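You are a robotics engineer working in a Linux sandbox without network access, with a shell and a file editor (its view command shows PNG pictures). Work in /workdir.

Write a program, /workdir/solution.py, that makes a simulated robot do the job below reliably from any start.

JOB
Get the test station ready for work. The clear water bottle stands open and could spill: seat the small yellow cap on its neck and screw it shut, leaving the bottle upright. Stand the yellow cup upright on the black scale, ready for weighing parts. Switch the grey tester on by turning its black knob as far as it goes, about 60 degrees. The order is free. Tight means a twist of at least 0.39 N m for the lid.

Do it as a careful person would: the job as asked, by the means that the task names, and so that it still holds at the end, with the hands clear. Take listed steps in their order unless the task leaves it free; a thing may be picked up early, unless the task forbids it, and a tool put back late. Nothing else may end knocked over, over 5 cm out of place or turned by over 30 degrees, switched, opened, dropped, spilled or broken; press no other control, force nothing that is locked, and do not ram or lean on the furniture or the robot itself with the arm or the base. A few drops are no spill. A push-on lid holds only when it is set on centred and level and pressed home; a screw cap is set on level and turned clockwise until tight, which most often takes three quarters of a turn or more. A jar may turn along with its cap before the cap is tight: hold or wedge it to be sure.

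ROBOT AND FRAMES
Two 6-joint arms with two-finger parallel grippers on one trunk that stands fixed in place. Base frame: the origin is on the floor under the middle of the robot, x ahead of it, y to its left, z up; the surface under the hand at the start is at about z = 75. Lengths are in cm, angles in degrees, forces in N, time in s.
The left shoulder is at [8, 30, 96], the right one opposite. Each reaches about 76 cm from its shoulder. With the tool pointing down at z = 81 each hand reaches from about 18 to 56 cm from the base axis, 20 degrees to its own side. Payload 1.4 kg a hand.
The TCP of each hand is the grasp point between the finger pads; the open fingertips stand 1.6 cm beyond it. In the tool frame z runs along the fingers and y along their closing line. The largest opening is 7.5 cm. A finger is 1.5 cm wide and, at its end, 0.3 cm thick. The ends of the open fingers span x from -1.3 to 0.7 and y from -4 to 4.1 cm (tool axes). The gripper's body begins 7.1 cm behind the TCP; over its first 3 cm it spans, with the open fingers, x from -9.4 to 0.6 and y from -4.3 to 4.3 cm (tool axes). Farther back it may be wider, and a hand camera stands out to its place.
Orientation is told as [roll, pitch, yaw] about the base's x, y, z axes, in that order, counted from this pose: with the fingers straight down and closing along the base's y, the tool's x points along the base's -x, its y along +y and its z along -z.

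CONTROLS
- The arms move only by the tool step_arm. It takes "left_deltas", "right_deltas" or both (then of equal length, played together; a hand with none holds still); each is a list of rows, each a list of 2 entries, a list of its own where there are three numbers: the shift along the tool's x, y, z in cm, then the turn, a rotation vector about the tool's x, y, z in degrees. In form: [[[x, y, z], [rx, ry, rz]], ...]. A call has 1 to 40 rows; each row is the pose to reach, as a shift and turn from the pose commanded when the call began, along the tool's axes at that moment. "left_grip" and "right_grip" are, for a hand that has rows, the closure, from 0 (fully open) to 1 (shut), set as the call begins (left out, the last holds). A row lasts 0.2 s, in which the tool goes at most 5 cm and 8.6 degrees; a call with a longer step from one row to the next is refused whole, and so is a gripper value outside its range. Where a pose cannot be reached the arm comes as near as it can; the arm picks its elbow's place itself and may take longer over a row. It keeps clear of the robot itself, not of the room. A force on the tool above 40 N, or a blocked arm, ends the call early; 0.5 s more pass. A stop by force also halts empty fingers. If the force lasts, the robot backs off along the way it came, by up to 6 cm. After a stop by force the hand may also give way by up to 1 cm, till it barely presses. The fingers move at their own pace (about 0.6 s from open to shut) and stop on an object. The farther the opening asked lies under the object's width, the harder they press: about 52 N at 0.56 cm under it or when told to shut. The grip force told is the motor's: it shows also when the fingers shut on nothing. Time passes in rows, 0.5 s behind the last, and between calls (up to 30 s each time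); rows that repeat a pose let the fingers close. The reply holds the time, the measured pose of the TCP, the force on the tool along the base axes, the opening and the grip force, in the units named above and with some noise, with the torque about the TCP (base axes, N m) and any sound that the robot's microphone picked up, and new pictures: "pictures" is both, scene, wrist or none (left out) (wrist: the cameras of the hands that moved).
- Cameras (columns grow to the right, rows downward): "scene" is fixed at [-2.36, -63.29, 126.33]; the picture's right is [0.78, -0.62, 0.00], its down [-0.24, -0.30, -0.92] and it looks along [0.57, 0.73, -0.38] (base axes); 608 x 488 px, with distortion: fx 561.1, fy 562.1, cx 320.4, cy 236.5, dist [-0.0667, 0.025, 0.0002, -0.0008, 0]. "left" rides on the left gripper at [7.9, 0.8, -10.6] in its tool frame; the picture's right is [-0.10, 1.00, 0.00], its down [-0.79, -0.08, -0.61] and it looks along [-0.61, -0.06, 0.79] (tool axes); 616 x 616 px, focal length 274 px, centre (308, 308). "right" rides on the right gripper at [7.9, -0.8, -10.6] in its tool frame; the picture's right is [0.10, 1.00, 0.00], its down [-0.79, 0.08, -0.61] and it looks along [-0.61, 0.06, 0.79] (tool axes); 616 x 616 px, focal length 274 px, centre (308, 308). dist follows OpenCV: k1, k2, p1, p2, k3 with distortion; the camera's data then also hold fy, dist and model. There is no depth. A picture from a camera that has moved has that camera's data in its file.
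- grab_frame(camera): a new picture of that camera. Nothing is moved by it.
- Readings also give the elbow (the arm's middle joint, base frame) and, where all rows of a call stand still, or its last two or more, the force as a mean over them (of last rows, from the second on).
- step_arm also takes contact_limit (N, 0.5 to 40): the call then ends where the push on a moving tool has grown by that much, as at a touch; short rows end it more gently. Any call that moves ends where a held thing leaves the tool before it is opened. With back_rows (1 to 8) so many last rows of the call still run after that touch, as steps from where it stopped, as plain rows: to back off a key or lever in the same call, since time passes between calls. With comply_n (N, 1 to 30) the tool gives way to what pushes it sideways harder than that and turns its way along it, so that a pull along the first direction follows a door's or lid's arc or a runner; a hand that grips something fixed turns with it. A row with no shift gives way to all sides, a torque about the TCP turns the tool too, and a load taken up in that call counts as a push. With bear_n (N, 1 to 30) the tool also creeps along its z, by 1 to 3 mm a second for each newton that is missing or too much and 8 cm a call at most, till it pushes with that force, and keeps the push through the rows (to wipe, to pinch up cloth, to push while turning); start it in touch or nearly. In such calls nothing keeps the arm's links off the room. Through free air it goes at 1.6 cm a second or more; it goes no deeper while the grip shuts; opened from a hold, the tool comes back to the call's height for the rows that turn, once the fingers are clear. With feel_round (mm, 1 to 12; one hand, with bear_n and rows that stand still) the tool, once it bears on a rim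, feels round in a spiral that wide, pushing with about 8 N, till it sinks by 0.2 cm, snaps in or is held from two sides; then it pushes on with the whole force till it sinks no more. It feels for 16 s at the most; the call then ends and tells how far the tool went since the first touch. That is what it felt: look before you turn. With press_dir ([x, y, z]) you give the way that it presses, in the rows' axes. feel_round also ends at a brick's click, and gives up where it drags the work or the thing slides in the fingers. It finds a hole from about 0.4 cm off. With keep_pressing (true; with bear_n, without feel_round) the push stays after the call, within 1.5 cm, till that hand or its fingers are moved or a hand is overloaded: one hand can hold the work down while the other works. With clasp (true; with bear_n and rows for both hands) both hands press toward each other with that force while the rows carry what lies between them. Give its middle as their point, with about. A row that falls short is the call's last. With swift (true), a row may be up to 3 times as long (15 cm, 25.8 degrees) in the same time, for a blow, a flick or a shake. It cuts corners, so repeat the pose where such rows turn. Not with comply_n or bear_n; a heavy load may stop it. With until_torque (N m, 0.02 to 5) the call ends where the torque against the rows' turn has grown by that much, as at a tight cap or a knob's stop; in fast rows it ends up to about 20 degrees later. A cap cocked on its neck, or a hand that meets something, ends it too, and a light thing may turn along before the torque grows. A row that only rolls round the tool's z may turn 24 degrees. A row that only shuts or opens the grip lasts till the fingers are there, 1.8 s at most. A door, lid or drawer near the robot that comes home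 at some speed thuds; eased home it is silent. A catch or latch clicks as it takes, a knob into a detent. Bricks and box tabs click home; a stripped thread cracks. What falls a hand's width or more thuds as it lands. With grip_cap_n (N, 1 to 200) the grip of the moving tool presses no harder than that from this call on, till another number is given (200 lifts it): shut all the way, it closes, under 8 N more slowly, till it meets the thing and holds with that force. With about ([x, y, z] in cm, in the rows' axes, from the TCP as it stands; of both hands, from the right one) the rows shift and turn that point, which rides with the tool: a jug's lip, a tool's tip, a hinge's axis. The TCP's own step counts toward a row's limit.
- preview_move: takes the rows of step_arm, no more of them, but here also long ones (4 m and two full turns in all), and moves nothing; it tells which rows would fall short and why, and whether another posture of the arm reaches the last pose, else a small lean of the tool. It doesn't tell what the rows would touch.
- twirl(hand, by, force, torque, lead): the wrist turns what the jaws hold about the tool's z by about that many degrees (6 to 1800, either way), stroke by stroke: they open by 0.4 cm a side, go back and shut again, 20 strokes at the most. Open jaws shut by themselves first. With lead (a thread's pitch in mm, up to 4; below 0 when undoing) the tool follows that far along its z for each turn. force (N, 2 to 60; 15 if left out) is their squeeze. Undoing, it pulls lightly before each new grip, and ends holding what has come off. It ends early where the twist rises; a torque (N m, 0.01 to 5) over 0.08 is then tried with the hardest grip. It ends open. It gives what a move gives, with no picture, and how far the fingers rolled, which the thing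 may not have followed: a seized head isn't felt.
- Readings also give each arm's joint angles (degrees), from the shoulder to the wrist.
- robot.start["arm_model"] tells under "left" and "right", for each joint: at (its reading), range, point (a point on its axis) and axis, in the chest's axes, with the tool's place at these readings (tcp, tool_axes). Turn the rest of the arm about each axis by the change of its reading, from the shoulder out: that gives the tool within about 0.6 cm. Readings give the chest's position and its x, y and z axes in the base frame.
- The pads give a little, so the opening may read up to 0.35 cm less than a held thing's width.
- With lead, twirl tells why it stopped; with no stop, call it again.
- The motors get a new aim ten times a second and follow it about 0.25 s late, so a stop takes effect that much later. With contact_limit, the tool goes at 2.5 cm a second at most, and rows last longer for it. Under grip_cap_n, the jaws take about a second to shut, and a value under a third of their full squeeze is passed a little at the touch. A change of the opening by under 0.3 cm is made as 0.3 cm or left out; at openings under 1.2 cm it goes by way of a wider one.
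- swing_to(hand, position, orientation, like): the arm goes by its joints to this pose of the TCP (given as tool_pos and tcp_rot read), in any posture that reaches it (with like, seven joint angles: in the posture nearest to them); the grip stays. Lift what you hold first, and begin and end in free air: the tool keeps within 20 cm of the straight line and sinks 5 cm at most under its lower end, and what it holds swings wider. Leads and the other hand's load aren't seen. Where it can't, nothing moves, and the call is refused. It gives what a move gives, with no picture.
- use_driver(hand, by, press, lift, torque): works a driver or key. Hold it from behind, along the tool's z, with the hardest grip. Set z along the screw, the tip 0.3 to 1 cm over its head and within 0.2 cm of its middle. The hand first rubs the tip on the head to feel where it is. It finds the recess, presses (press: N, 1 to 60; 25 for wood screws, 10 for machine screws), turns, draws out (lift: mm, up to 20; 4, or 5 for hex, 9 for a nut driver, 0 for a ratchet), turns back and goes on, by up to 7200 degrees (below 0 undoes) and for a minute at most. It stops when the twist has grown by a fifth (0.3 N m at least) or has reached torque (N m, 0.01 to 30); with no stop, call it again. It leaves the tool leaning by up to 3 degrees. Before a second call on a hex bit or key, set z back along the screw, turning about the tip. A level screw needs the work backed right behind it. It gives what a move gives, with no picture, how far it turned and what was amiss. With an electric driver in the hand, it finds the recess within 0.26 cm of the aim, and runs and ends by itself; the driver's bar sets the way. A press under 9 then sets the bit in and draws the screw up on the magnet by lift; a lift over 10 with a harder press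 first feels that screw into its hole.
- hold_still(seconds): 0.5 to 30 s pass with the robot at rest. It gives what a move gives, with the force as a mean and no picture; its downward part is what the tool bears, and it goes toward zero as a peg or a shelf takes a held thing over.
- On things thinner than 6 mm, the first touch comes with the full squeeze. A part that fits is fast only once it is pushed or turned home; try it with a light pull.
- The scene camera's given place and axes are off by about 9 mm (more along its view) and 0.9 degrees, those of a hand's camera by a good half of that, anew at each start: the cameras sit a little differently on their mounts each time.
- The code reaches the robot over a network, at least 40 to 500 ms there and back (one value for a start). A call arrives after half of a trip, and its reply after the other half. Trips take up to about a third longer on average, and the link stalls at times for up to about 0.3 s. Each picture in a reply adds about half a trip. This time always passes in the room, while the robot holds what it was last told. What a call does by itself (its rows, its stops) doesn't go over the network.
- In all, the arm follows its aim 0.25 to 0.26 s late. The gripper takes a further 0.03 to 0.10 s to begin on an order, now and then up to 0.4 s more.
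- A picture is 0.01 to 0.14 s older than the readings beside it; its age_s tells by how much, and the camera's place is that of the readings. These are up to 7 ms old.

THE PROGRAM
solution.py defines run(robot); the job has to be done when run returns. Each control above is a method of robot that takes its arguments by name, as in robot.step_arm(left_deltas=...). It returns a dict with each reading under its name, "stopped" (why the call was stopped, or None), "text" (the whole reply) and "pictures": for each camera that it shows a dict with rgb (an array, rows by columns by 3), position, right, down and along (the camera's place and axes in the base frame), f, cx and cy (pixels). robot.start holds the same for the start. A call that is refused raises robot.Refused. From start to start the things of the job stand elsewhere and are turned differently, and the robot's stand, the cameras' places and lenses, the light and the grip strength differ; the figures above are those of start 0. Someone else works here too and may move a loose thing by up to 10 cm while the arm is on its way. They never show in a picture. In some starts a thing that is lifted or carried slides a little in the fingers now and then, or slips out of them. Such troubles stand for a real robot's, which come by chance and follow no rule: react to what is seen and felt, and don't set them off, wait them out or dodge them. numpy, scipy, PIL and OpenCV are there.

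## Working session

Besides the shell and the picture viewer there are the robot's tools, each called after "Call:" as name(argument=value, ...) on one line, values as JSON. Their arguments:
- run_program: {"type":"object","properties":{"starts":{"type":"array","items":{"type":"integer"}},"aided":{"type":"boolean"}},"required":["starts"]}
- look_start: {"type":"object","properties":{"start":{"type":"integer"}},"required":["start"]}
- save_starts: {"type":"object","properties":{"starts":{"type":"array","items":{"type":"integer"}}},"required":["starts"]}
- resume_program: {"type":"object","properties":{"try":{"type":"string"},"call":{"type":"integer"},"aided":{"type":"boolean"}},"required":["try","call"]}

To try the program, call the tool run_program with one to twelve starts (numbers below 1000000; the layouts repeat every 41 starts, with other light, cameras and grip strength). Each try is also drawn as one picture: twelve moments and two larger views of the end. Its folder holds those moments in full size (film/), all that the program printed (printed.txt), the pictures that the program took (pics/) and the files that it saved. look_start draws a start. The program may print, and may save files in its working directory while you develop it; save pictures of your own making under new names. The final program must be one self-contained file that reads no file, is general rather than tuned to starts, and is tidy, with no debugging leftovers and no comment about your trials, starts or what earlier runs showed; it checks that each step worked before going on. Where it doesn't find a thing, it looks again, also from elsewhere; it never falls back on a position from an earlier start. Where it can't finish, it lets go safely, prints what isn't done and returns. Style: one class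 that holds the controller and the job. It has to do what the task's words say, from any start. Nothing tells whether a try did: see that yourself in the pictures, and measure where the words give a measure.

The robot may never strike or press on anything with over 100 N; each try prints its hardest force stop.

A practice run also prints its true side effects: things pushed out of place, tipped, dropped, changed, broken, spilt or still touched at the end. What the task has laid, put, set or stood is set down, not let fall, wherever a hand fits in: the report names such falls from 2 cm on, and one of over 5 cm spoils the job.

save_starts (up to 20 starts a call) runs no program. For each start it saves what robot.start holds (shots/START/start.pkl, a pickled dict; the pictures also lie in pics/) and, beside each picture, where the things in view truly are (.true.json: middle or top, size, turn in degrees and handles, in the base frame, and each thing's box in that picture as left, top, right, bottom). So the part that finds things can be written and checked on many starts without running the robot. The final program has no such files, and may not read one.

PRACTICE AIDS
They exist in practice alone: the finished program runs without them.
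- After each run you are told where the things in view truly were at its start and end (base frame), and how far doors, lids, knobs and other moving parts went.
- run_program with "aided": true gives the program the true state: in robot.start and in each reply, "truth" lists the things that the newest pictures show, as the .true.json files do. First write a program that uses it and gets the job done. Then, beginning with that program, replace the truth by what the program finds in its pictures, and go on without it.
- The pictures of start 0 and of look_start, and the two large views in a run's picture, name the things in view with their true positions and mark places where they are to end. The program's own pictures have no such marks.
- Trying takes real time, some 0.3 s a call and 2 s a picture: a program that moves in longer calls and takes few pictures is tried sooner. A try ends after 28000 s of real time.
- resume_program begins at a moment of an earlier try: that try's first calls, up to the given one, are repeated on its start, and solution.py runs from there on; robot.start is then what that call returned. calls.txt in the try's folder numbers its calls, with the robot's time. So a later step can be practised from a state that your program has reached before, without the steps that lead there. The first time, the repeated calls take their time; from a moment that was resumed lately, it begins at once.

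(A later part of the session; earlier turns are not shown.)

```bash
cd /workdir; cat src/b_see.py
```

```text
# The left hand camera's nominal mount and the open gripper's edges that it sees (tool frame).
# The right hand is the mirror image of the left.
FOCAL, CENTRE, PIXELS = 274.5, 307.5, 616
LENS_PLACE = np.array([8.0, 0.8, -10.63])
LENS_AXES = Rotation.from_matrix(
    [[-0.097, -0.787, -0.609], [0.995, -0.077, -0.060], [0.0, -0.612, 0.791]]).as_matrix()
GRIPPER_EDGES = np.array([
    [-0.35, -3.65, 1.42, -6.08, -4.03, -4.69], [0.72, -4.0, 1.31, 0.69, -4.48, -1.13],
    [0.71, -4.51, -1.3, 0.72, -6.2, -5.36], [0.7, -6.24, -5.47, 0.7, -6.26, -6.15],
    [0.11, -6.21, -6.26, -4.86, -6.2, -6.25], [-0.58, 3.73, 1.25, -4.69, 3.98, -3.28],
    [0.69, 4.11, 1.24, 0.71, 4.53, -1.15], [0.75, 4.59, -1.47, 0.72, 6.02, -4.88],
    [0.57, 6.2, -5.2, 0.58, 6.22, -6.92], [0.74, 6.3, -6.95, -3.32, 6.34, -6.92],
    [0.8, 0.95, -6.46, 0.79, 2.75, -6.45], [-0.07, 0.19, -6.46, 0.46, 0.27, -7.34],
    [0.07, -2.19, -7.11, 0.03, 0.39, -7.1], [-3.16, -3.66, -8.63, -9.25, -3.74, -8.59],
    [-1.79, 3.72, -8.63, -8.06, 3.72, -8.63], [0.61, -4.24, 1.7, 0.77, -3.88, 1.37],
    [0.3, 4.2, 2.16, 0.62, 4.05, 1.58]]).reshape(-1, 2, 3)

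# Sizes of the things, from the middle of their foot. The tester's origin lies under its knob
# and the scale's under its middle; their x points away from the user.
CAP_RADIUS, CAP_HEIGHT = 1.55, 1.35
CUP_FOOT, CUP_RIM, CUP_HEIGHT = 2.88, 3.69, 10.1
BOTTLE_RADIUS, BOTTLE_HEIGHT = 3.25, 21.3
RING_RADIUS, RING_FOOT, RING_TOP = 1.53, 19.95, 20.3
SCALE_HEIGHT, PAN_MIDDLE = 1.8, np.array([1.9, 0.0, 1.8])
KNOB_HEIGHT = 4.0
YELLOW, BRIGHT, DARK, ANY = range(4)


def lathe(*profile):
    """Points of a body of revolution, from pairs of radius and height."""
    turn = np.linspace(0, 2 * np.pi, 72, endpoint=False)
    return np.vstack([np.c_[r * np.cos(turn), r * np.sin(turn), np.full(72, z)] for r, z in profile])


def block(xs, ys, zs):
    return np.array(list(itertools.product(xs, ys, zs)), float)


def part(points, contrast, count, least, keep="all", halo=0.0):
    """A convex piece whose outline shows by a contrast at the least share of so many points.

    keep tells which stretch of the outline counts, halo by how many pixels blur widens it.
    """
    return {"points": points, "contrast": contrast, "count": count, "least": least, "keep": keep, "halo": halo}


RING = lathe((RING_RADIUS, RING_FOOT), (RING_RADIUS, RING_TOP))
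SHAPES = {
    "tester": [part(block((-6.7, -2.29), (-1.88, 3.72), (0.89,)), YELLOW, 20, 0.75),
               part(block((-6.7, -2.29), (4.69, 10.32), (0.89,)), YELLOW, 20, 0.75),
               part(block((0.12,), (-3.4, 11.82), (0.97, 7.3)), BRIGHT, 32, 0.65, "front"),
               part(lathe((1.16, 0.0))[:, ::-1] + [-0.03, 0.0, KNOB_HEIGHT], DARK, 12, 0.0, "front")],
    "scale": [part(block((-9.8, -7.4), (-3.0, 3.0), (1.9,)), BRIGHT, 24, 0.8, halo=0.35),
              part(np.vstack([lathe((2.0, 1.72)) + corner for corner in block((-8.92, 8.92), (-6.45, 6.45), (0.0,))]),
                   ANY, 40, 0.6, halo=0.35)],
    "cup": [part(lathe((2.63, 0.0), (CUP_FOOT, 0.25), (CUP_RIM, CUP_HEIGHT)), YELLOW, 60, 0.82, halo=0.25)],
    "bottle": [part(RING, YELLOW, 48, 0.8, "collar", halo=1.0),
               part(lathe((BOTTLE_RADIUS, 6.9), (BOTTLE_RADIUS, 11.3)), ANY, 64, 0.55, "sides", halo=0.2),
               part(lathe((BOTTLE_RADIUS, 6.78)), ANY, 24, 0.4, "near")],
    "neck": [part(RING, YELLOW, 64, 0.75, "collar", halo=0.5)],
    "cap": [part(lathe((CAP_RADIUS, 0.0), (CAP_RADIUS, 1.23), (1.45, CAP_HEIGHT)), YELLOW, 40, 0.9)],
}


def project(view, points):
    local = (points - view["place"]) @ view["axes"]
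    return CENTRE + FOCAL * local[..., :2] / np.maximum(local[..., 2:], 0.5)


def cast(view, pixels, height):
    """Where the rays through these pixels meet a level plane (far off if they never do)."""
    rays = np.concatenate([(pixels - CENTRE) / FOCAL, np.ones(pixels.shape[:-1] + (1,))], -1) @ view["axes"].T
    reach = (height - view["place"][2]) / np.where(rays[..., 2:] == 0, 1e-9, rays[..., 2:])
    return view["place"] + rays * np.where(reach > 0, reach, 1e4)


def sample(image, pixels, order=1):
    return map_coordinates(image, [pixels[..., 1], pixels[..., 0]], order=order, mode="nearest")


def in_sight(view, pixels):
    inside = np.all((pixels > 3) & (pixels < PIXELS - 4), -1)
    return inside & (sample(view["hidden"], pixels, 0) == 0)


def peak_offsets(response, offsets):
    """The strength and the sub-pixel place of the highest peak in each row."""
    top = response.max(1, keepdims=True)
    near = abs(offsets - offsets[response.argmax(1)][:, None]) < 2
    weight = np.maximum(response - 0.7 * top, 0) * near
    return top[:, 0], weight @ offsets / (weight.sum(1) + 1e-9)


def fit_mount(hand, images):
    """The place and axes of a hand's camera in its tool frame, from the gripper's own edges."""
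    tensor = 0.0
    for image in images:
        level = cv2.GaussianBlur(np.log(np.float32(image[:, ::SIDE[hand]]) + 12), (0, 0), 0.8)
        gx, gy = cv2.Sobel(level, -1, 1, 0) / 8, cv2.Sobel(level, -1, 0, 1) / 8
        terms = np.dstack([(gx * gx).sum(2), (gx * gy).sum(2), (gy * gy).sum(2)])
        size = np.sqrt(terms[..., :1] + terms[..., 2:] + 1e-9)
        tensor = tensor + terms / (size * (0.06 + size)) / len(images)

    def strength(field, pixels, normal, order):
        xx, xy, yy = (sample(field[..., k], pixels, order) for k in range(3))
        return xx * normal[..., 0] ** 2 + 2 * xy * normal[..., 0] * normal[..., 1] + yy * normal[..., 1] ** 2

    counts = [8] * 15 + [2, 2]
    edges = np.repeat(GRIPPER_EDGES, counts, 0)
    along = np.concatenate([(np.arange(n) + 0.5) / n for n in counts])[:, None]
    points = edges[:, 0] + along * (edges[:, 1] - edges[:, 0])
    view = {"place": LENS_PLACE, "axes": LENS_AXES}
    normal = unit(project(view, edges[:, 1]) - project(view, edges[:, 0]))[:, ::-1] * [1, -1]
    shifts = block(*[np.arange(-1.95, 2, 0.15)] * 3)
    shifts = shifts[norm(shifts) < 2.2]
    score = strength(cv2.GaussianBlur(tensor, (0, 0), 2.5), project(view, points - shifts[:, None]), normal, 0)
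    error = np.r_[0.0, 0.0, 0.0, shifts[score.mean(1).argmax()]]

    def seen(e):
        return project({"place": LENS_PLACE + e[3:], "axes": rotation(e[:3]) @ LENS_AXES}, points)

    for width in (7, 5, 3, 2, 2):
        offsets = np.arange(-width, width + 0.1, 0.25)
        pixels = seen(error)
        top, gap = peak_offsets(
            strength(tensor, pixels[:, None] + offsets[:, None] * normal[:, None], normal[:, None], 1), offsets)
        slope = np.stack([((seen(error + step) - pixels) * normal).sum(1) for step in np.eye(6) * 1e-3], 1) * 1e3
        change = np.zeros(6)
        for _ in range(5):
            weight = (top > 0.2) / (1 + ((gap - slope @ change) * 5 / width) ** 2)
            change = np.linalg.solve(slope.T * weight @ slope + np.eye(6), slope.T * weight @ gap - error)
        error += change
    mirror = np.array([1.0, SIDE[hand], 1.0])
    axes = mirror[:, None] * (rotation(error[:3]) @ LENS_AXES) * [SIDE[hand], 1.0, 1.0]
    return mirror * (LENS_PLACE + error[3:]), axes


def gripper_mask(mount, gap):
    """The pixels that the hand's own fingers and body hide."""
    finger = np.array([[0.8, -0.1, 1.7], [-0.8, -0.1, 1.7], [0.8, 0.5, 1.7], [0.8, 1.0, -1.2], [0.8, 2.7, -5.3],
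                       [0.8, 2.7, -7.0], [0.8, -0.1, -7.0], [-9.4, -0.1, -6.0], [-9.4, 2.7, -7.0]])
    bodies = [(finger + [0, gap / 2, 0]) * [1, side, 1] for side in (-1, 1)]
    bodies.append(block((0.9, -9.4), (-4.4, 4.4), (-6.3, -12.5)))
    mask = np.zeros((PIXELS, PIXELS), np.uint8)
    for body in bodies:
        pixels = project({"place": mount[0], "axes": mount[1]}, body)
        cv2.fillConvexPoly(mask, cv2.convexHull(np.int32(pixels)), 1)
    return cv2.dilate(mask, np.ones((5, 5)))


def picture_layers(rgb):
    """The colours and the layers in which the things stand out."""
    colour = cv2.GaussianBlur(np.float32(rgb), (0, 0), 0.7)
    grey = colour.mean(2)
    yellow = colour[..., :2].min(2) - colour[..., 2]
    return {"colour": colour, "grey": grey, "yellowness": yellow / (grey + 15),
            "layers": (yellow - 0.1 * colour[..., 2], grey + colour[..., 0] - colour[..., 2], -grey)}


def outline(view, parts, foot, axes):
    """Points along the outlines of a thing's parts, with their outward normals and part numbers."""
    found = []
    toward = view["place"] - foot
    for index, piece in enumerate(parts):
        points = foot + piece["points"] @ axes.T
        if ((points - view["place"]) @ view["axes"][:, 2]).min() < 2:
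            continue
        if piece["keep"] == "front" and unit(toward) @ axes[:, 0] > -0.3:
            continue
        if piece["keep"] == "collar" and unit(view["place"] - points.mean(0)) @ axes[:, 2] < -0.15:
            continue
        corners = points[cv2.convexHull(np.float32(project(view, points)), returnPoints=False)[:, 0]]
        corners = np.vstack([corners, corners[:1]])
        sides = np.diff(project(view, corners), axis=0)
        run = np.r_[0, np.cumsum(norm(sides))]
        at = (np.arange(piece["count"]) + 0.5) * run[-1] / piece["count"]
        k = np.clip(np.searchsorted(run, at) - 1, 0, len(sides) - 1)
        chord = corners[k + 1] - corners[k]
        spots = corners[k] + ((at - run[k]) / (norm(sides)[k] + 1e-9))[:, None] * chord
        keep = np.ones(len(spots), bool)
        if piece["keep"] in ("near", "collar"):
            keep = ((spots - foot) @ axes)[:, :2] @ unit((toward @ axes)[:2]) > -0.2
        elif piece["keep"] == "sides":
            keep = abs(unit(chord) @ axes[:, 2]) > 0.9
        found.append((spots[keep], unit(sides[k])[keep, ::-1] * [1, -1], np.full(keep.sum(), index)))
    if not found:
        return np.zeros((0, 3)), np.zeros((0, 2)), np.zeros(0, int)
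    return tuple(np.concatenate(column) for column in zip(*found))


def contrast(view, kinds, inner, outer, order):
    """How well each pair of pixels shows the kind of edge that is looked for there."""
    out = np.zeros(inner.shape[:-1])
    for kind in set(kinds):
        rows = kinds == kind
        layers = view["layers"][kind:kind + 1] or [view["colour"][..., k] for k in range(3)]
        steps = np.stack([sample(one, inner[rows], order) - sample(one, outer[rows], order) for one in layers], -1)
        out[rows] = steps[..., 0] if kind != ANY else 0.6 * norm(steps) + 2 * abs(steps[..., 1] - steps[..., 0])
    return out


def pixel_slope(view, points, normal):
    """How far each point's image moves along its normal for a shift of the point."""
    local = (points - view["place"]) @ view["axes"]
    slope = np.c_[normal, -(normal * local[:, :2]).sum(1) / local[:, 2]] * FOCAL / local[:, 2:]
    return slope @ view["axes"].T


def fit_shape(view, parts, foot, axes, spread=1.2, give=(3.0, 3.0, 6.0), ranged=True):
    """Moves a thing's outline onto the picture's edges; give is how readily it turns about x, y, z.

    Unless it is ranged, the thing stays as far from the camera as it is.
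    """
    points, normal, index = outline(view, parts, foot, axes)
    if in_sight(view, project(view, points)).sum() < 10:
        return None
    contrasts, halos = (np.array([piece[key] for piece in parts]) for key in ("contrast", "halo"))
    ray = points.mean(0) - view["place"]
    across = unit(np.cross(ray, view["axes"][:, 1]))
    grid = np.linspace(-spread, spread, 11)
    shifts = block(grid, grid, grid[1::2] * 2 * ranged) @ np.array([across, np.cross(unit(ray), across), unit(ray)])
    pixels = project(view, points[:, None] + shifts)
    reach = np.clip(0.12 * spread * FOCAL / norm(ray), 1.5, 4.0) * normal[:, None]
    score = np.clip(contrast(view, contrasts[index], pixels - reach, pixels + reach, 0), 0, 40)
    score = np.where(in_sight(view, pixels), score, 10).mean(0) - 0.3 * norm(shifts) / spread
    foot, first_axes = foot + shifts[score.argmax()], axes
    stiffness = np.diag(np.r_[1 / np.radians(give), 0.5, 0.5, 0.5] ** 2) * 0.25
    stiffness[3:, 3:] += 1e4 * np.outer(unit(ray), unit(ray)) * (not ranged)
    for width in (5.0, 4.0, 3.0, 2.0, 2.0):
        points, normal, index = outline(view, parts, foot, axes)
        pixels = project(view, points)
        shown = in_sight(view, pixels)
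        if shown.sum() < 10:
            return None
        offsets = np.arange(-width, width + 0.1, 0.25)
        line = pixels[:, None] + offsets[:, None] * normal[:, None]
        top, gap = peak_offsets(
            contrast(view, contrasts[index], line - normal[:, None], line + normal[:, None], 1), offsets)
        sharp = shown & (top > 5 + 0.08 * sample(view["grey"], pixels)) & (abs(gap) < width - 0.4)
        gap, middle = gap - halos[index], points.mean(0)
        slope = pixel_slope(view, points, normal)
        slope = np.c_[np.cross(points - middle, slope), slope]
        turned, change = np.r_[np.radians(rotvec(axes @ first_axes.T)), 0, 0, 0], np.zeros(6)
        for _ in range(5):
            weight = sharp / (1 + ((gap - slope @ change) * 3.5 / width) ** 2)
            change = np.linalg.solve(slope.T * weight @ slope + stiffness, slope.T * weight @ gap - stiffness @ turned)
        turn = rotation(np.degrees(change[:3]))
        foot, axes = middle + turn @ (foot - middle) + change[3:], turn @ axes
    good = sharp & (abs(gap - slope @ change) < 0.7 + 8.0 / norm(ray))
    tally = [np.bincount(index[rows], minlength=len(parts)) for rows in (good, shown, slice(None))]
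    points = middle + (points - middle) @ turn.T + change[3:]
    return {"foot": foot, "axes": axes, "support": tally[0] / np.maximum(tally[1], 1),
            "shown": tally[1] / np.maximum(tally[2], 1), "range": norm(ray),
            "points": ((points - foot) @ axes)[good], "pixels": (pixels + gap[:, None] * normal)[good],
            "normal": normal[good], "part": index[good]}


def blobs(view, mask, least=12):
    """The outer contours of a mask's patches, away from the gripper."""
    contours = cv2.findContours(np.uint8(mask & (view["hidden"] == 0)), cv2.RETR_EXTERNAL, cv2.CHAIN_APPROX_NONE)[0]
    return [np.float64(cv2.convexHull(c)[:, 0]) for c in contours if len(c) >= least]


def area(polygon):
    return cv2.contourArea(cv2.convexHull(np.float32(polygon)))


def round_guesses(view, name):
    """Feet at which the cap, the cup or the bottle's ring would make one of the yellow patches."""
    body = SHAPES[name][0]["points"]
    for patch in blobs(view, view["yellowness"] > 0.3):
        foot = cast(view, (patch.min(0) + patch.max(0)) / 2, TABLE + body[:, 2].mean()) * [1, 1, 0] + TABLE * UP
        if norm(foot - view["place"]) < 75:
            ratio = area(patch) / (area(project(view, foot + body)) + 1)
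            if (0.12 if name == "bottle" else 0.45) < ratio < 1.8:
                yield foot, 0.0


def flat_guesses(view, mask, points):
    """Feet and headings at which a level rectangle of a thing would make one of the mask's patches."""
    width, length = np.ptp(points[:, :2], axis=0)
    for patch in blobs(view, mask, 24):
        flat = cast(view, patch, TABLE + points[0, 2])[:, :2]
        middle, size, angle = cv2.minAreaRect(np.float32(flat))
        sized = 0.7 < max(size) / length < 1.4 and 0.6 < min(size) / width < 1.5
        if sized and area(flat) > 0.7 * np.prod(size) and norm(middle - view["place"][:2]) < 70:
            outward = bearing(np.array(middle))
            heading = outward + (angle + 90 * (size[0] > size[1]) - outward + 90) % 180 - 90
            yield np.r_[middle, TABLE] - about(2, heading) @ points.mean(0) * [1, 1, 0], heading


def guesses(view, name):
    """Rough feet and headings at which the picture may show this thing."""
    if name == "tester":
        pads = [piece["points"] for piece in SHAPES[name][:2]]
        yellow = np.uint8(view["yellowness"] > 0.25)
        yield from flat_guesses(view, cv2.morphologyEx(yellow, cv2.MORPH_CLOSE, np.ones((9, 9))) > 0, np.vstack(pads))
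        for pad in pads:
            yield from flat_guesses(view, yellow > 0, pad)
    elif name == "scale":
        around = cv2.medianBlur(np.uint8(view["grey"]), 61)
        lit = cv2.morphologyEx(np.uint8(view["grey"] > 1.45 * around + 12), cv2.MORPH_CLOSE, np.ones((3, 3)))
        yield from flat_guesses(view, lit > 0, SHAPES[name][0]["points"])
    elif name != "neck":
        yield from round_guesses(view, name)


def trust(name, fit):
    """2 where the edges show a thing beyond doubt, 1 where they only bear out what was expected, else 0."""
    if fit is None:
        return 0
    shown, least = fit["shown"], np.array([piece["least"] for piece in SHAPES[name]])
    spare = np.where(shown < 0.3, 1.0, fit["support"] - least).min()
    partly = shown[0] > 0.55 or shown[1] > 0.85 if name == "bottle" else shown.max() > (0.2 if name == "cup" else 0.4)
    return 2 if shown[:2].min() > 0.55 and spare >= 0 else int(partly and spare >= -0.1)


def cap_gap(view, foot):
    """The clear stretch of neck between the bottle's ring and the cap above it; infinite if either doesn't show."""
    step = 0.04
    front = about(2, np.arange(-14.0, 15, 7)) @ unit((view["place"] - foot) * [1, 1, 0]) * CAP_RADIUS
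    pixels = project(view, foot + front[:, None] + np.outer(np.arange(19.0, 24.0, step), UP))
    yellow = np.median(sample(view["yellowness"], pixels), 0)
    ring, clear, cap = (np.convolve(yellow, np.ones(n) / n, "valid") for n in (10, 3, 28))
    rings, caps = np.triu_indices(len(cap), 12)
    best = (ring[rings] + cap[caps] - 0.5 * clear[caps - 3] + 0.5 * yellow[caps + 1]).argmax()
    return (caps[best] - rings[best] - 10) * step if min(ring[rings[best]], cap[caps[best]]) > 0.25 else np.inf
```

```bash
cd /workdir; cat src/c_job.py
```

```text
# One estimate holds what is unknown. For each arm: the errors of its six joint readings, the shift of
# its base, and a shift and turn of the hand that hold only near the present posture. For each thing:
# the place of its foot and its heading.
ARM = {"left": np.arange(15), "right": np.arange(15, 30)}
THINGS = ("tester", "scale", "cup", "bottle", "cap")
SLOT = {name: 30 + 4 * k + np.arange(4) for k, name in enumerate(THINGS)}
SLOT["neck"] = SLOT["bottle"]
JOINT_DOUBT = np.array([0.7, 0.8, 1.0, 3.2, 1.8, 2.6])
LOCAL_DOUBT = np.array([0.12, 0.12, 0.12, 0.3, 0.3, 0.3])

# For each obstacle: the clearance that must be kept, the one that is wished for, and the weight of that wish.
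MARGINS = {"table": (0.0, 3.0, 2.0), "stand": (1.5, 4.0, 5.0), "arm": (1.2, 7.0, 15.0), "bottle": (1.3, 6.0, 40.0),
           "cup": (1.0, 5.0, 15.0), "tester": (0.8, 4.0, 10.0), "scale": (0.8, 3.0, 10.0), "cap": (0.3, 2.0, 3.0),
           "unseen bottle": (1.0, 3.0, 5.0), "moved bottle": (-np.inf, 2.0, 0.4), "moved cup": (-np.inf, 2.0, 0.15),
           "joints": (0.0, 10.0, 4.0), "stretch": (-np.inf, 14.0, 10.0), "mount": (0.8, 3.5, 10.0)}
POSTS = {"bottle": ((BOTTLE_RADIUS, 15.5), (2.6, 18.0), (1.6, BOTTLE_HEIGHT + 0.5)),
         "cup": ((CUP_RIM, CUP_HEIGHT),), "cap": ((CAP_RADIUS, CAP_HEIGHT),)}
CUP_FILL = np.array([[3.3, 3.0], [5.5, 3.4], [8.0, 3.8]])
BOXES = {"tester": (((0.1, -3.4, 0), (13, 11.9, 7.5)), ((-0.9, 7.6, 2.7), (0, 9.4, 4.5)), ((-7.5, -3.4, 0), (0, 11.9, 0.9))),
         "scale": (((-11, -8.5, 0), (11, 8.5, 2.1)),)}
CLUTTER_HEIGHT = 14.0

# For each loose thing: the opening to come in with, the least and the most it reads when held, and the squeeze.
MAX_GAP = 7.5
GRIPS = {"cup": (4.5, 0.08, 2.0, 25.0), "cap": (4.7, 2.8, 3.4, 25.0), "neck": (4.5, 2.8, 3.4, 60.0),
         "bottle": (MAX_GAP, 5.2, 6.8, 42.0)}

# Poses of the left hand that sweep its side of the bench from above the bottle's height.
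SURVEY = np.array([[30, 48, 103, 55, 22, 0], [46, 40, 103, 25, 25, 0], [44, 22, 103, -50, 28, 0],
                   [47, 15, 103, -8, 25, 0], [30, 16, 104, -10, 15, 0]], float)
PARKED = np.array([30, 38, 104, 15, 25, 0], float)
MIRROR = {hand: np.array([1, side, 1, side, 1, side]) for hand, side in SIDE.items()}

FINGERTIP = np.array([0.7, 0.0, 1.6])
CAP_SEATED = 20.65
BOTTLE_GRASP = np.array([0.0, 0.0, 11.0, 0.0, 85.0, 0.0])

# The ways in to the things, as shifts from the grasp: ahead, to the left and up.
WAYS = {"cup": np.array([[-1.0, 0.0, 8.0], [0.0, 0.0, 3.5], [0.0, 0.0, 0.0]]),
        "cap": np.array([[-1.0, 0.0, 7.0], [0.0, 0.0, 3.0], [0.0, 0.0, 0.0]]),
        "neck": np.array([[0.0, 0.0, 5.1], [0.0, 0.0, 4.0], [0.0, 0.0, 0.0]]),
        "bottle": np.array([[-12.0, 0.0, 3.0], [-8.5, 0.0, 0.7], [0.0, 0.0, 0.0]])}

# The fingertips' way at the knob: the place in the tester's frame and how far short of it they stand.
PUSH_WAY = np.array([[-0.8, 2.0, 0.0, 6.0], [-0.8, 2.0, 0.0, 2.0], [-0.4, 2.0, 0.0, 0.0], [-0.4, 0.6, 0.0, 0.0],
                     [-0.4, -0.6, 0.0, 0.0], [-1.4, 0.6, 0.0, 1.0]])
PUSHES = ((0.2, 9.0), (0.35, 11.0), (0.0, 12.0), (0.2, 14.0))

# The cap's way on to the neck: how far ahead of its seat and above it it is, and how far its near edge dips.
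SEAT_WAY = ((-1.0, 1.3, 10.0), (-1.0, 0.5, 10.0), (0.7, 0.3, 10.0), (0.6, 0.1, 0.0), (0.0, 0.1, 0.0))
TIGHT = 0.68
SEATED_GAP, HOME_GAP = 0.8, 0.34
CAP_PITCHES = (18, 30, 42, 48, 52)


def cap_grasp(pitch):
    """The fingertips just above the table on either side of the cap."""
    return posed(np.array([-0.1 - 0.012 * (42 - pitch), 0.0, 0.12]), [0.0, pitch, 0.0], FINGERTIP)


def leaned(grasp, lean):
    """A grasp of the cap with the hand turned about the cap's middle by this rotation vector."""
    middle, turn = CAP_HEIGHT / 2 * UP, rotation(lean)
    return grasp_of(pose_of(middle + turn @ (grasp[:3] - middle), turn @ axes_of(grasp)), np.zeros(3))


def neck_grasp(pitch):
    """The fingers on either side of the seated cap, reaching down past its edge."""
    return shifted(cap_grasp(pitch), (CAP_SEATED - 1.1) * UP)


def rim_grasp(side, pitch):
    """The fingers pinch the cup's sloping wall on its left (1) or right (-1), one inside and one outside."""
    sin, cos = np.sin(np.radians(pitch)), np.cos(np.radians(pitch))
    depth = min(2.0, 3.4 * cos / sin)
    behind = depth * sin / cos
    ahead = 1.5 * cos + max(depth - 1.5 * sin, 0) * (8.6 * cos - 7.1 * sin) / (8.6 * sin + 7.1 * cos)
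    lean = about(0, -4.7 * side)
    axes = lean @ facing(0.0, pitch)
    tip = np.array([0.0, side * (CUP_RIM - 0.2), CUP_HEIGHT]) + lean @ [(behind - ahead) / 2, 0.0, -depth]
    return grasp_of(pose_of(tip - axes @ FINGERTIP, axes), np.zeros(3))


def way_in(name, poses):
    """For any array of poses at a thing, the poses by which the hand comes in."""
    stops = shifted(poses[..., None, :], WAYS[name] @ flip(about(2, poses[..., 3])))
    if name == "cup":
        # Leaning any farther, the camera would look over the cup.
        stops[..., 0, 4] = np.minimum(stops[..., 0, 4], 60.0)
    return stops


def chosen(plans, complaint):
    """The rest of the plan whose cost, its first entry, is least."""
    cost, *plan = min(plans, key=lambda plan: plan[0], default=[np.inf])
    if np.isinf(cost):
        raise RuntimeError(complaint)
    return plan


class Job:
    """Drives both arms, keeps the estimate of the bench and does the three parts of the job."""

    def __init__(self, robot):
        self.robot = robot
        self.now = robot.start
        self.aim = {hand: self.joints(hand) for hand in SIDE}
        self.trim = {hand: np.zeros((2, 6)) for hand in SIDE}
        self.mount = {hand: (LENS_PLACE * [1, side, 1], LENS_AXES * np.outer([1, side, 1], [side, 1, 1]))
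                      for hand, side in SIDE.items()}
        self.held = {hand: None for hand in SIDE}
        self.lifted = {hand: False for hand in SIDE}
        self.way_out = {hand: [] for hand in SIDE}
        self.grasp = {}
        self.view = {}
        self.known = {}
        self.cap_seated = False
        self.clicks = 0
        self.random = np.random.default_rng(0)
        self.state = np.zeros(30 + 4 * len(THINGS))
        self.doubt = np.zeros((len(self.state),) * 2)
        self.last_posture = dict(self.aim)
        for hand, q in self.aim.items():
            # At rest the TCP is read nearly right, so the base shift all but cancels the joint errors.
            spread = np.diag(np.r_[JOINT_DOUBT, 0.4, 0.4, 0.4, LOCAL_DOUBT])
            spread[6:9, :6] = (forward(hand, q)[0] - forward(hand, q + np.diag(JOINT_DOUBT))[0]).T
            self.doubt[np.ix_(ARM[hand], ARM[hand])] = spread @ spread.T

    # Where the hands and the things are

    def joints(self, hand):
        axes = Rotation.from_euler("xyz", self.now[hand + "_tcp_rot"], degrees=True).as_matrix() @ TOOL_DOWN
        return inverse(hand, np.array(self.now[hand + "_tool_pos"]), axes)

    def gap(self, hand):
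        return self.now[hand + "_finger_gap"]

    def tool(self, hand, q=None, state=None):
        """The true TCP, tool axes and arm points for the given or the present joint readings."""
        error = (self.state if state is None else state)[ARM[hand]]
        tcp, axes, points = forward(hand, (self.joints(hand) if q is None else q) + error[:6])
        shift = error[6:9] + error[9:12]
        return tcp + shift, rotation(error[12:]) @ axes, [point + shift for point in points]

    def solve(self, hand, poses):
        """The joint readings at which the hand truly has these poses."""
        error = self.state[ARM[hand]]
        axes = rotation(-error[12:]) @ axes_of(poses)
        return inverse(hand, poses[..., :3] - error[6:9] - error[9:12], axes) - error[:6]

    def pose(self, hand):
        return pose_of(*self.tool(hand)[:2])

    def camera(self, hand, q=None, state=None):
        tcp, axes, _ = self.tool(hand, q, state)
        return {"place": tcp + axes @ self.mount[hand][0], "axes": axes @ self.mount[hand][1]}

    def foot(self, name):
        return self.state[SLOT[name][:3]]

    def heading(self, name):
        return self.state[SLOT[name][3]]

    def point(self, name, local):
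        return self.foot(name) + np.asarray(local) @ about(2, self.heading(name)).T

    def afresh(self, name, foot, heading, lift):
        """The estimate with all forgotten about one thing but how high it stands."""
        state, doubt, slot = self.state.copy(), self.doubt.copy(), SLOT[name]
        state[slot] = foot[0], foot[1], TABLE + lift, heading
        doubt[slot], doubt[:, slot] = 0.0, 0.0
        doubt[slot, slot] = 100.0, 100.0, 0.07 ** 2, 400.0 * (name in ("tester", "scale"))
        return state, doubt

    def forget(self, name, near):
        """Gives up a thing's place; a search for it will begin near the given one."""
        self.state, self.doubt = self.afresh(name, near, 0.0, 0.0)
        self.known = {other: far for other, far in self.known.items() if SLOT[other] is not SLOT[name]}

    def fuse(self, hand, name, fit, state, doubt):
        """A Kalman update from a thing's edges: its misfit, the new estimate and the new doubt."""
        q, slot = self.joints(hand), SLOT[name]

        def misfit(x):
            points = x[slot[:3]] + fit["points"] @ about(2, x[slot[3]]).T
            return ((project(self.camera(hand, q, x), points) - fit["pixels"]) * fit["normal"]).sum(1)

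        count = len(fit["part"])
        noise = 0.3 * max(1.0, count / 16) * np.eye(count) + 0.1 * (fit["part"] == fit["part"][:, None])
        # The ends of the ring lie in shade, most of all under the cap, so its width says little about its range.
        size_doubt = (0.12 if self.cap_seated else 0.02) * (name == "neck")
        sight = fit["foot"] + fit["points"].mean(0) - self.camera(hand)["place"]
        slope, best = np.zeros((count, len(state))), state
        for _ in range(3):
            base = misfit(best)
            for k in np.r_[ARM[hand], slot]:
                slope[:, k] = (misfit(best + 1e-3 * (np.arange(len(state)) == k)) - base) * 1e3
            surprise = slope @ (best - state) - base
            size = slope[:, slot[:3]] @ sight * size_doubt
            weights = np.linalg.inv(slope @ doubt @ slope.T + noise + np.outer(size, size))
            gain = doubt @ slope.T @ weights
            best = state + gain @ surprise
        doubt = doubt - gain @ slope @ doubt
        return surprise @ weights @ surprise, best, (doubt + doubt.T) / 2

    def sightings(self, view, name):
        """Fits of a thing: first where it is expected, then wherever else it may show."""
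        if name in self.known and self.believable(view, name, self.foot(name)):
            for spread in (0.6, 2.0):
                fit = fit_shape(view, SHAPES[name], self.foot(name), about(2, self.heading(name)), spread)
                if trust(name, fit):
                    yield fit
        for foot, heading in guesses(view, name):
            nearer = norm(foot - view["place"]) < self.known.get(name, np.inf)
            if (nearer or norm(foot - self.foot(name)) < 15) and self.believable(view, name, foot):
                fit = fit_shape(view, SHAPES[name], foot, about(2, heading))
                if trust(name, fit) == 2:
                    yield fit

    def accept(self, hand, name, fit):
        """Takes a fit into the estimate if it agrees with it; only one beyond doubt may show a thing moved."""
        lift = SCALE_HEIGHT * (name in ("cup", "cap") and self.on_scale(fit["foot"], 0.0))
        moved = self.fuse(hand, name, fit, *self.afresh(name, fit["foot"], bearing(fit["axes"][:, 0]), lift))
        unmoved = self.fuse(hand, name, fit, self.state, self.doubt) if name in self.known else (np.inf,)
        agrees = unmoved[0] < moved[0] + 7 * trust(name, fit)
        if moved[0] > (30 if name == "neck" else 15) * trust(name, fit) or not (agrees or trust(name, fit) == 2):
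            return False
        _, self.state, self.doubt = unmoved if agrees else moved
        self.known[name] = min(self.known.get(name, np.inf), fit["range"])
        return True

    def frame(self, hand, rgb):
        """A picture just taken, with the camera's place and the pixels that the hand hides."""
        return dict(picture_layers(rgb), hidden=gripper_mask(self.mount[hand], self.gap(hand)), **self.camera(hand))

    def study(self, hand, rgb, names, wary=False):
        """Improves the estimate from a picture just taken, the sure sightings first, and tells which things it shows."""
        q, local = self.joints(hand), ARM[hand][9:]
        kept = np.exp(-norm(q - self.last_posture[hand]) / 40)
        self.last_posture[hand] = q
        self.state[local] *= kept
        self.doubt[local] *= kept
        self.doubt[:, local] *= kept
        self.doubt[local, local] += (1 - kept ** 2) * LOCAL_DOUBT ** 2
        view = self.view[hand] = self.frame(hand, rgb)
        seen, unsure = set(), []
        for name in names:
            view.update(self.camera(hand))
            for fit in self.sightings(view, name):
                if trust(name, fit) < 2:
                    unsure.append((name, fit))
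                elif self.accept(hand, name, fit):
                    seen.add(name)
                    break
        for name, fit in unsure:
            if not wary and name not in seen and self.accept(hand, name, fit):
                seen.add(name)
        view.update(self.camera(hand))
        return seen

    def on_scale(self, foot, margin):
        return "scale" in self.known and box_distance(
            foot * [1, 1, 0], self.foot("scale"), self.heading("scale"), (-11, -8.5, -200), (11, 8.5, 200)) < -margin

    def believable(self, view, name, foot):
        """Nothing stands on the tester, and a cap seen through the bottle is not where it seems."""
        if name == "cap" and "bottle" in self.known:
            sight = np.linspace(view["place"], foot + UP, 40)
            if post_distance(sight, self.foot("bottle"), BOTTLE_RADIUS, 17.0).min() < 1.0:
                return False
        return name == "tester" or "tester" not in self.known or box_distance(
            foot * [1, 1, 0], self.foot("tester"), self.heading("tester"), (-7.5, -3.4, -200), (13, 11.8, 200)) > 0
```

```bash
cd /workdir; cat src/d_move.py
```

```text
    # What the arms must keep clear of

    def body(self, hand, q, gap):
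        """Centres and radii of spheres that fill the arm, the hand and a cup in it."""
        tcp, axes, (shoulder, elbow, knuckle, wrist, motor) = self.tool(hand, q)
        spheres = [(FINGER + [0, gap / 2, 0, 0]) * [1, side, 1, 1] for side in (-1, 1)]
        spheres.append(HAND_BODY * [1, SIDE[hand], 1, 1])
        if self.held[hand] == "cup":
            grasp, (heights, radii) = self.grasp[hand], CUP_FILL.T
            spheres.append(np.c_[(np.outer(heights, UP) - grasp[:3]) @ axes_of(grasp), radii])
        spheres = np.vstack(spheres)
        links = [shoulder + t * (elbow - shoulder) for t in (0.35, 0.7, 1.0)]
        links += [elbow + t * (knuckle - elbow) for t in (0.2, 0.4, 0.6, 0.8, 1.0)] + [wrist, motor]
        centres = np.concatenate([tcp[..., None, :] + spheres[:, :3] @ flip(axes), np.stack(links, -2)], -2)
        return centres, np.r_[spheres[:, 3], 4.0, 4.0, 5.0, 5.0, 4.5, 4.0, 3.8, 4.0, 3.3, 3.3]

    def distances(self, hand, points, other):
        """How far these points are from each obstacle; other is the other arm's joints and opening, if it counts."""
        found = {"table": points[..., 2] - TABLE, "stand": box_distance(points, 0.0, 0.0, (-12, -43, 0), (17.5, 43, 86.5))}
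        if other:
            centres, radii = self.body(OTHER[hand], *other)
            squares = (points ** 2).sum(-1)[..., None] - 2 * points @ centres.T + (centres ** 2).sum(1)
            found["arm"] = (np.sqrt(abs(squares)) - radii).min(-1)
        for name, posts in POSTS.items():
            if name in self.known and self.held[hand] != name:
                found[name] = np.min([post_distance(points, self.foot(name), *post) for post in posts], 0)
                if name != "cap" and name not in self.held.values():
                    found["moved " + name] = np.maximum(post_distance(points, self.foot(name), 13.0, posts[-1][1]), 0)
        for name, boxes in BOXES.items():
            if name in self.known:
                found[name] = np.min([box_distance(points, self.foot(name), self.heading(name), *b) for b in boxes], 0)
        if "bottle" not in self.known:
            found["unseen bottle"] = np.where(points[..., 0] > 20, points[..., 2] - TABLE - BOTTLE_HEIGHT, 50.0)
        return found

    def clearances(self, hand, q, gap=None, other=None):
        """The room left to each obstacle for any array of joint readings, and how low the arm then is."""
        centres, radii = self.body(hand, q, self.gap(hand) if gap is None else gap)
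        other = (self.joints(OTHER[hand]), self.gap(OTHER[hand])) if other is None else other
        found = {name: far - radii for name, far in self.distances(hand, centres, other).items()}
        room = {name: far.min(-1) for name, far in found.items()}
        room["joints"], room["stretch"] = joint_slack(q), q[..., 2] - JOINT_LOW[2]
        room["mount"] = (norm(centres - arm_base(hand) + 6.0 * UP) - radii)[..., :-10].min(-1) - 10.5
        return room, (np.clip(1 - found["table"] / CLUTTER_HEIGHT, 0, 1) ** 2).mean(-1)

    def risk(self, hand, poses, least=None, **options):
        """A cost for each pose, infinite where it can't be taken; least sets some margins anew or lifts them."""
        least, q = least or {}, self.solve(hand, poses)
        able = joint_slack(q) >= least.get("joints", 0.0)
        room, lowness = self.clearances(hand, q[able], **options)
        cost = np.full(able.shape, np.inf)
        cost[able] = lowness * 4.0 * (self.held[hand] != "cup")
        for name, far in room.items():
            needed, wished, weight = MARGINS[name]
            needed = least.get(name, needed)
            if needed is not None:
                cost[able] += np.where(far < needed, np.inf, weight * np.maximum(1 - far / wished, 0) ** 2)
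        return cost

    def route(self, hand, goal):
        """The stops of a cheap clear way to a pose; a cup in the hand is kept upright."""
        start = self.pose(hand)
        ends = self.clearances(hand, self.solve(hand, np.array([start, goal])))[0]
        least = {name: min(MARGINS[name][0] - 3 * (name == "joints"), far.min() - 0.3) for name, far in ends.items()}
        for count in (25, 50, 100):
            stops = start + self.random.choice([0, 0, 0.3, 0.5, 0.7, 1, 1], (20 * count, 1)) * change(start, goal)
            offsets = self.random.normal(size=stops.shape) * [4, 4, 12, 20, 15, 15]
            offsets[:, 2] = abs(offsets[:, 2])
            offsets[:, :2] += unit((arm_base(hand) - stops[:, :3])[:, :2]) * self.random.uniform(0, 14, (len(stops), 1))
            if self.held[hand] == "cup":
                offsets *= [2, 2, 0.4, 1, 0, 0]
            stops = stops + offsets * self.random.uniform(0.1, 1.6, (len(stops), 1))
            lifts = [shifted(end, np.outer([4, 9, 15, 22], UP)) for end in (start, goal)]
            stops = np.vstack(lifts + [stops[stops[:, 4] > 8]])
            risk = self.risk(hand, stops, least)
            usable = np.flatnonzero(np.isfinite(risk))
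            usable = np.union1d(usable[:2 * count], usable[np.argsort(risk[usable])[:count]])
            way = self.link(hand, np.vstack([start, stops[usable], goal]), np.r_[0.0, risk[usable], 0.0], least)
            if way is not None:
                return way
        raise RuntimeError(f"the {hand} arm finds no clear way")

    def link(self, hand, stops, risk, least):
        """The cheapest chain of straight legs from the first stop to the last; legs are checked only as needed."""
        length = span(change(stops[:, None], stops))
        cost, checked = 8 + length * (1 + (risk[:, None] + risk) / 3), np.zeros(length.shape, bool)
        for _ in range(300):
            total, before = dijkstra(cost, indices=0, return_predecessors=True)
            if np.isinf(total[-1]):
                break
            way = [len(stops) - 1]
            while way[0]:
                way.insert(0, before[way[0]])
            legs = [(i, j) for i, j in zip(way, way[1:]) if not checked[i, j]]
            if not legs:
                return stops[way[1:]]
            for i, j in legs:
                poses = stops[i] + np.linspace(0, 1, int(length[i, j] / 1.5) + 3)[:, None] * change(stops[i], stops[j])
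                cost[i, j] = cost[j, i] = 8 + length[i, j] * (1 + self.risk(hand, poses, least).mean())
                checked[i, j] = checked[j, i] = True
        return None

    # Moving

    def command(self, hand, aims, **options):
        """Sends joint aims as rows, split where a row would be too long, and tells why they were stopped, if so."""
        aims = np.vstack([self.aim[hand], aims])
        tcp, axes, _ = forward(hand, aims)
        size = np.maximum(norm(np.diff(tcp, axis=0)) / 4.5, norm(rotvec(flip(axes[:-1]) @ axes[1:])) / 7.8)
        aims = np.vstack([np.linspace(a, b, int(n) + 2)[1:] for a, b, n in zip(aims, aims[1:], size)])
        for first in range(0, len(aims), 40):
            tcp, axes, _ = forward(hand, np.vstack([self.aim[hand], aims[first:first + 40]]))
            rows = np.stack([(tcp[1:] - tcp[0]) @ axes[0], rotvec(axes[0].T @ axes[1:])], 1)
            self.now = self.robot.step_arm(**{hand + "_deltas": rows.tolist()}, **options)
            self.clicks += "click" in self.now["text"]
            self.aim[hand] = last = aims[first:first + 40][-1]
            stopped = self.now["stopped"]
            if stopped or "out of reach" in self.now["text"]:
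                self.aim[hand] = self.joints(hand)
                if "torque grew" not in (stopped or ""):
                    self.regain(hand)
                short = norm(forward(hand, last)[0] - self.now[hand + "_tool_pos"])
                return stopped or ("a pose is out of reach" if short > 2.5 else None)

    def regain(self, hand):
        """After a stop or a row that fell short the commanded pose is unknown; this sets it to the measured one."""
        self.robot.swing_to(hand=hand, position=self.now[hand + "_tool_pos"], orientation=self.now[hand + "_tcp_rot"],
                            like=self.now[hand + "_joint angles"])

    def drive(self, hand, track, free=True, **options):
        """Goes through joint readings, leading each joint by its friction, which a free move teaches anew."""
        q, track = self.joints(hand), np.clip(track, JOINT_LOW - JOINT_SPARE, JOINT_HIGH + JOINT_SPARE)
        self.trim[hand] *= np.exp(-norm(track[-1] - q) / 80)
        lead, way, aims = self.aim[hand] - q, np.zeros(6), []
        for target, step in zip(track, np.diff(np.vstack([q, track]), axis=0)):
            low, high = np.outer([-1, 1], dead_band(target)) + self.trim[hand]
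            way = np.clip(way + 12 * step, -1, 1)
            lead = np.clip(lead + 6 * step * (high - low), low, high)
            aims.append(target + lead)
        stopped = self.command(hand, aims, **options)
        if stopped and not ("until_torque" in options and "torque grew" in stopped):
            raise RuntimeError(f"the {hand} arm was stopped: {stopped}")
        if free:
            miss = np.clip(self.joints(hand) - track[-1], -0.8, 0.8) * (abs(way) > 0.99)
            self.trim[hand] -= miss * (0.4 + np.outer([-0.2, 0.2], way))
        return stopped

    def track(self, hand, poses):
        """The joint readings that come nearest to these poses, which must be all but within reach."""
        track = np.clip(self.solve(hand, poses), JOINT_LOW - JOINT_SPARE, JOINT_HIGH + JOINT_SPARE)
        if norm(self.tool(hand, track)[0] - poses[:, :3]).max() > 2.0:
            raise RuntimeError(f"a pose lies beyond the {hand} arm's reach")
        return track

    def follow(self, hand, poses, **options):
        return self.drive(hand, self.track(hand, poses), **options)

    def press(self, hand, poses, force, rise=6, **options):
        """Goes through poses in touch with something, the push of the fingertips rising to this force over some rows."""
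        track = self.track(hand, poses)
        tcp, axes, _ = self.tool(hand, track[:, None] + np.vstack([np.zeros(6), np.eye(6)]))
        tips = tcp + FINGERTIP[2] * axes[..., 2]
        give = np.degrees((tips[:, 1:] - tips[:, :1]) @ force / 100) / STIFFNESS
        share = np.minimum(np.arange(1, len(track) + 1) / rise, 1)[:, None]
        return self.drive(hand, track + share * give, free=False, **options)

    def move(self, hand, goal, pace=1.0, **options):
        """Goes straight to a pose, easing in and out, by about pace centimetres a row."""
        start = self.pose(hand)
        step = change(start, goal)
        t = np.linspace(0, 1, int(span(step * [1, 1, 1, 2, 2, 2]) / pace) + 4)[1:, None]
        self.follow(hand, start + step * (t * t * (3 - 2 * t) + np.sin(t * np.pi / 2)) / 2, **options)

    def reach(self, hand, goal, pace=0.6, within=0.15):
        """Goes straight to a pose and makes up for what is missed, chiefly with the joints that stick least."""
        self.move(hand, goal, pace)
        for _ in range(3):
            q = self.joints(hand)
            tcp, axes, _ = self.tool(hand, np.vstack([q, q + np.eye(6)]))
            misses = np.c_[tcp - goal[:3], 0.07 * rotvec(axes @ axes_of(goal).T)]
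            if norm(misses[0]) < within:
                return
            slope, damping = misses[1:] - misses[0], np.diag([0.05, 0.45, 0.3, 0.05, 0.05, 0.05]) ** 2
            step = -np.linalg.solve(slope @ slope.T + damping, slope @ misses[0])
            self.drive(hand, q + np.outer([0.5, 1, 1], step * (abs(step) > 0.07)))

    def travel(self, hand, goal, pace=2.4, within=0.5):
        if span(change(self.pose(hand), goal)) > within:
            for stop in self.route(hand, goal):
                self.move(hand, stop, pace)

    def withdraw(self, hand):
        """Takes the hand back out of a tight place by the way that it came in."""
        if self.way_out[hand]:
            # After a touch, the play in the joints may lie the other way.
            self.doubt[ARM[hand][9:], ARM[hand][9:]] += LOCAL_DOUBT ** 2
        while self.way_out[hand]:
            self.move(hand, self.way_out[hand].pop(), 0.8, free=False)

    def park(self, hand):
        self.withdraw(hand)
        self.travel(hand, PARKED * MIRROR[hand], within=3.0)

    def grip(self, hand, gap, force=30.0):
        self.command(hand, [self.aim[hand]], **{hand + "_grip": 1 - gap / MAX_GAP, "grip_cap_n": force})

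    # Looking

    def photograph(self, hand):
        self.command(hand, [self.aim[hand]], pictures="wrist")
        return self.now["pictures"][hand]["rgb"]

    def loose_names(self):
        return [name for name in THINGS if not (self.hand_with(name) or name == "cap" and self.cap_seated)]

    def look(self, hand):
        return self.study(hand, self.photograph(hand), self.loose_names())

    def survey(self):
        """Lifts both hands above the bottle's height, sweeps the bench and learns how the cameras sit."""
        for hand in SIDE:
            pose = self.pose(hand)
            start = np.r_[pose[:3], 0.0, 0.0, 0.0]
            goal = np.r_[pose[:2], max(pose[2], 102.5), 0.0, 28.0 if pose[0] < 45 else 36.0, 0.0]
            self.follow(hand, np.linspace(start, goal, 9)[1:])
        for hand in SIDE:
            replies = [self.robot.start]
            for pose in SURVEY * MIRROR[hand]:
                self.move(hand, pose, 2.8)
                self.photograph(hand)
                replies.append(self.now)
            images = [reply["pictures"][hand]["rgb"] for reply in replies]
            self.mount[hand] = fit_mount(hand, images)
            for self.now, image in zip(replies, images):
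                self.study(hand, image, self.loose_names(), wary=True)
            self.move(hand, PARKED * MIRROR[hand], 2.8)

    def find(self, *names):
        for name in names:
            if name not in self.known:
                self.search(name)

    def search(self, name):
        """Looks for a thing from ever new places, first about where it last was, till it is seen."""
        spots = block(np.arange(15, 91, 3.0), np.arange(-78, 79, 3.0), (TABLE,))
        hope = 0.02 + np.exp(-norm(spots - self.foot(name)) ** 2 / 300)
        heights = np.vstack([piece["points"] for piece in SHAPES[name]])[:, 2]
        poses, worth = {}, {}
        for hand in (hand for hand in SIDE if not self.held[hand]):
            grid = np.array(list(itertools.product(
                (22, 32, 42, 52), range(-10, 66, 15), (104,), range(-70, 71, 28), (15, 30, 45), (0,))), float)
            poses[hand] = (grid * MIRROR[hand])[np.isfinite(self.risk(hand, grid * MIRROR[hand], other=()))]
            hidden, rows = gripper_mask(self.mount[hand], self.gap(hand)), []
            for q in self.solve(hand, poses[hand]):
                view = dict(self.camera(hand, q), hidden=hidden)
                shown = [in_sight(view, project(view, spots + z * UP)) for z in (heights.min(), heights.max())]
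                rows.append(shown[0] * shown[1] * np.clip((55 - norm(spots - view["place"])) / 25, 0, 1))
            worth[hand] = np.array(rows)
        for _ in range(12 if worth else 0):
            hand = max(worth, key=lambda h: (worth[h] @ hope).max())
            best = (worth[hand] @ hope).argmax()
            if not self.held[OTHER[hand]]:
                self.park(OTHER[hand])
            hope = hope * (1 - 0.7 * worth[hand][best])
            worth[hand][best] = 0
            if np.isfinite(self.risk(hand, poses[hand][best])):
                self.travel(hand, poses[hand][best])
                if name in self.look(hand):
                    return
        raise RuntimeError(f"the {name} is nowhere to be seen")

    def sight(self, hand, name):
        """Looks at a thing that is about to be worked on, and gives up the plan if it is elsewhere."""
        was = self.foot(name)
        if name not in self.study(hand, self.photograph(hand), [name] if name == "neck" else self.loose_names()):
            self.forget(name, was)
            raise RuntimeError(f"the {name} is not where it was")
        if norm(self.foot(name) - was) > 2.0:
            raise RuntimeError(f"the {name} has been moved")

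    def check_grasp(self, hand, anew=True):
        """Makes sure that the held thing is still there, and measures how it now sits in the fingers."""
        name, grasp = self.held[hand], self.grasp[hand]
        if anew:
            self.look(hand)
        view = dict(self.view[hand], place=self.mount[hand][0], axes=self.mount[hand][1])
        foot = -grasp[:3] @ axes_of(grasp)
        for spread in (0.6, 1.5):
            # The fingers hide the cap's sides, so the picture doesn't tell how far off it is.
            fit = fit_shape(view, SHAPES[name], foot, axes_of(grasp).T, spread, (6.0, 6.0, 6.0), name != "cap")
            if trust(name, fit):
                lean = np.cross(axes_of(grasp)[2], fit["axes"][:, 2])
                axes = rotation(np.degrees(lean) * np.clip(norm(lean) / 0.04 - 1, 0, 1)) @ axes_of(grasp).T
                self.grasp[hand] = grasp_of(pose_of(-fit["foot"] @ axes, axes.T), np.zeros(3))
                return fit
        if self.gap(hand) < GRIPS[name][1]:
            self.forget(name, self.pose(hand))
            self.held[hand], self.lifted[hand] = None, False
            raise RuntimeError(f"the {name} has slipped out of the fingers")
```

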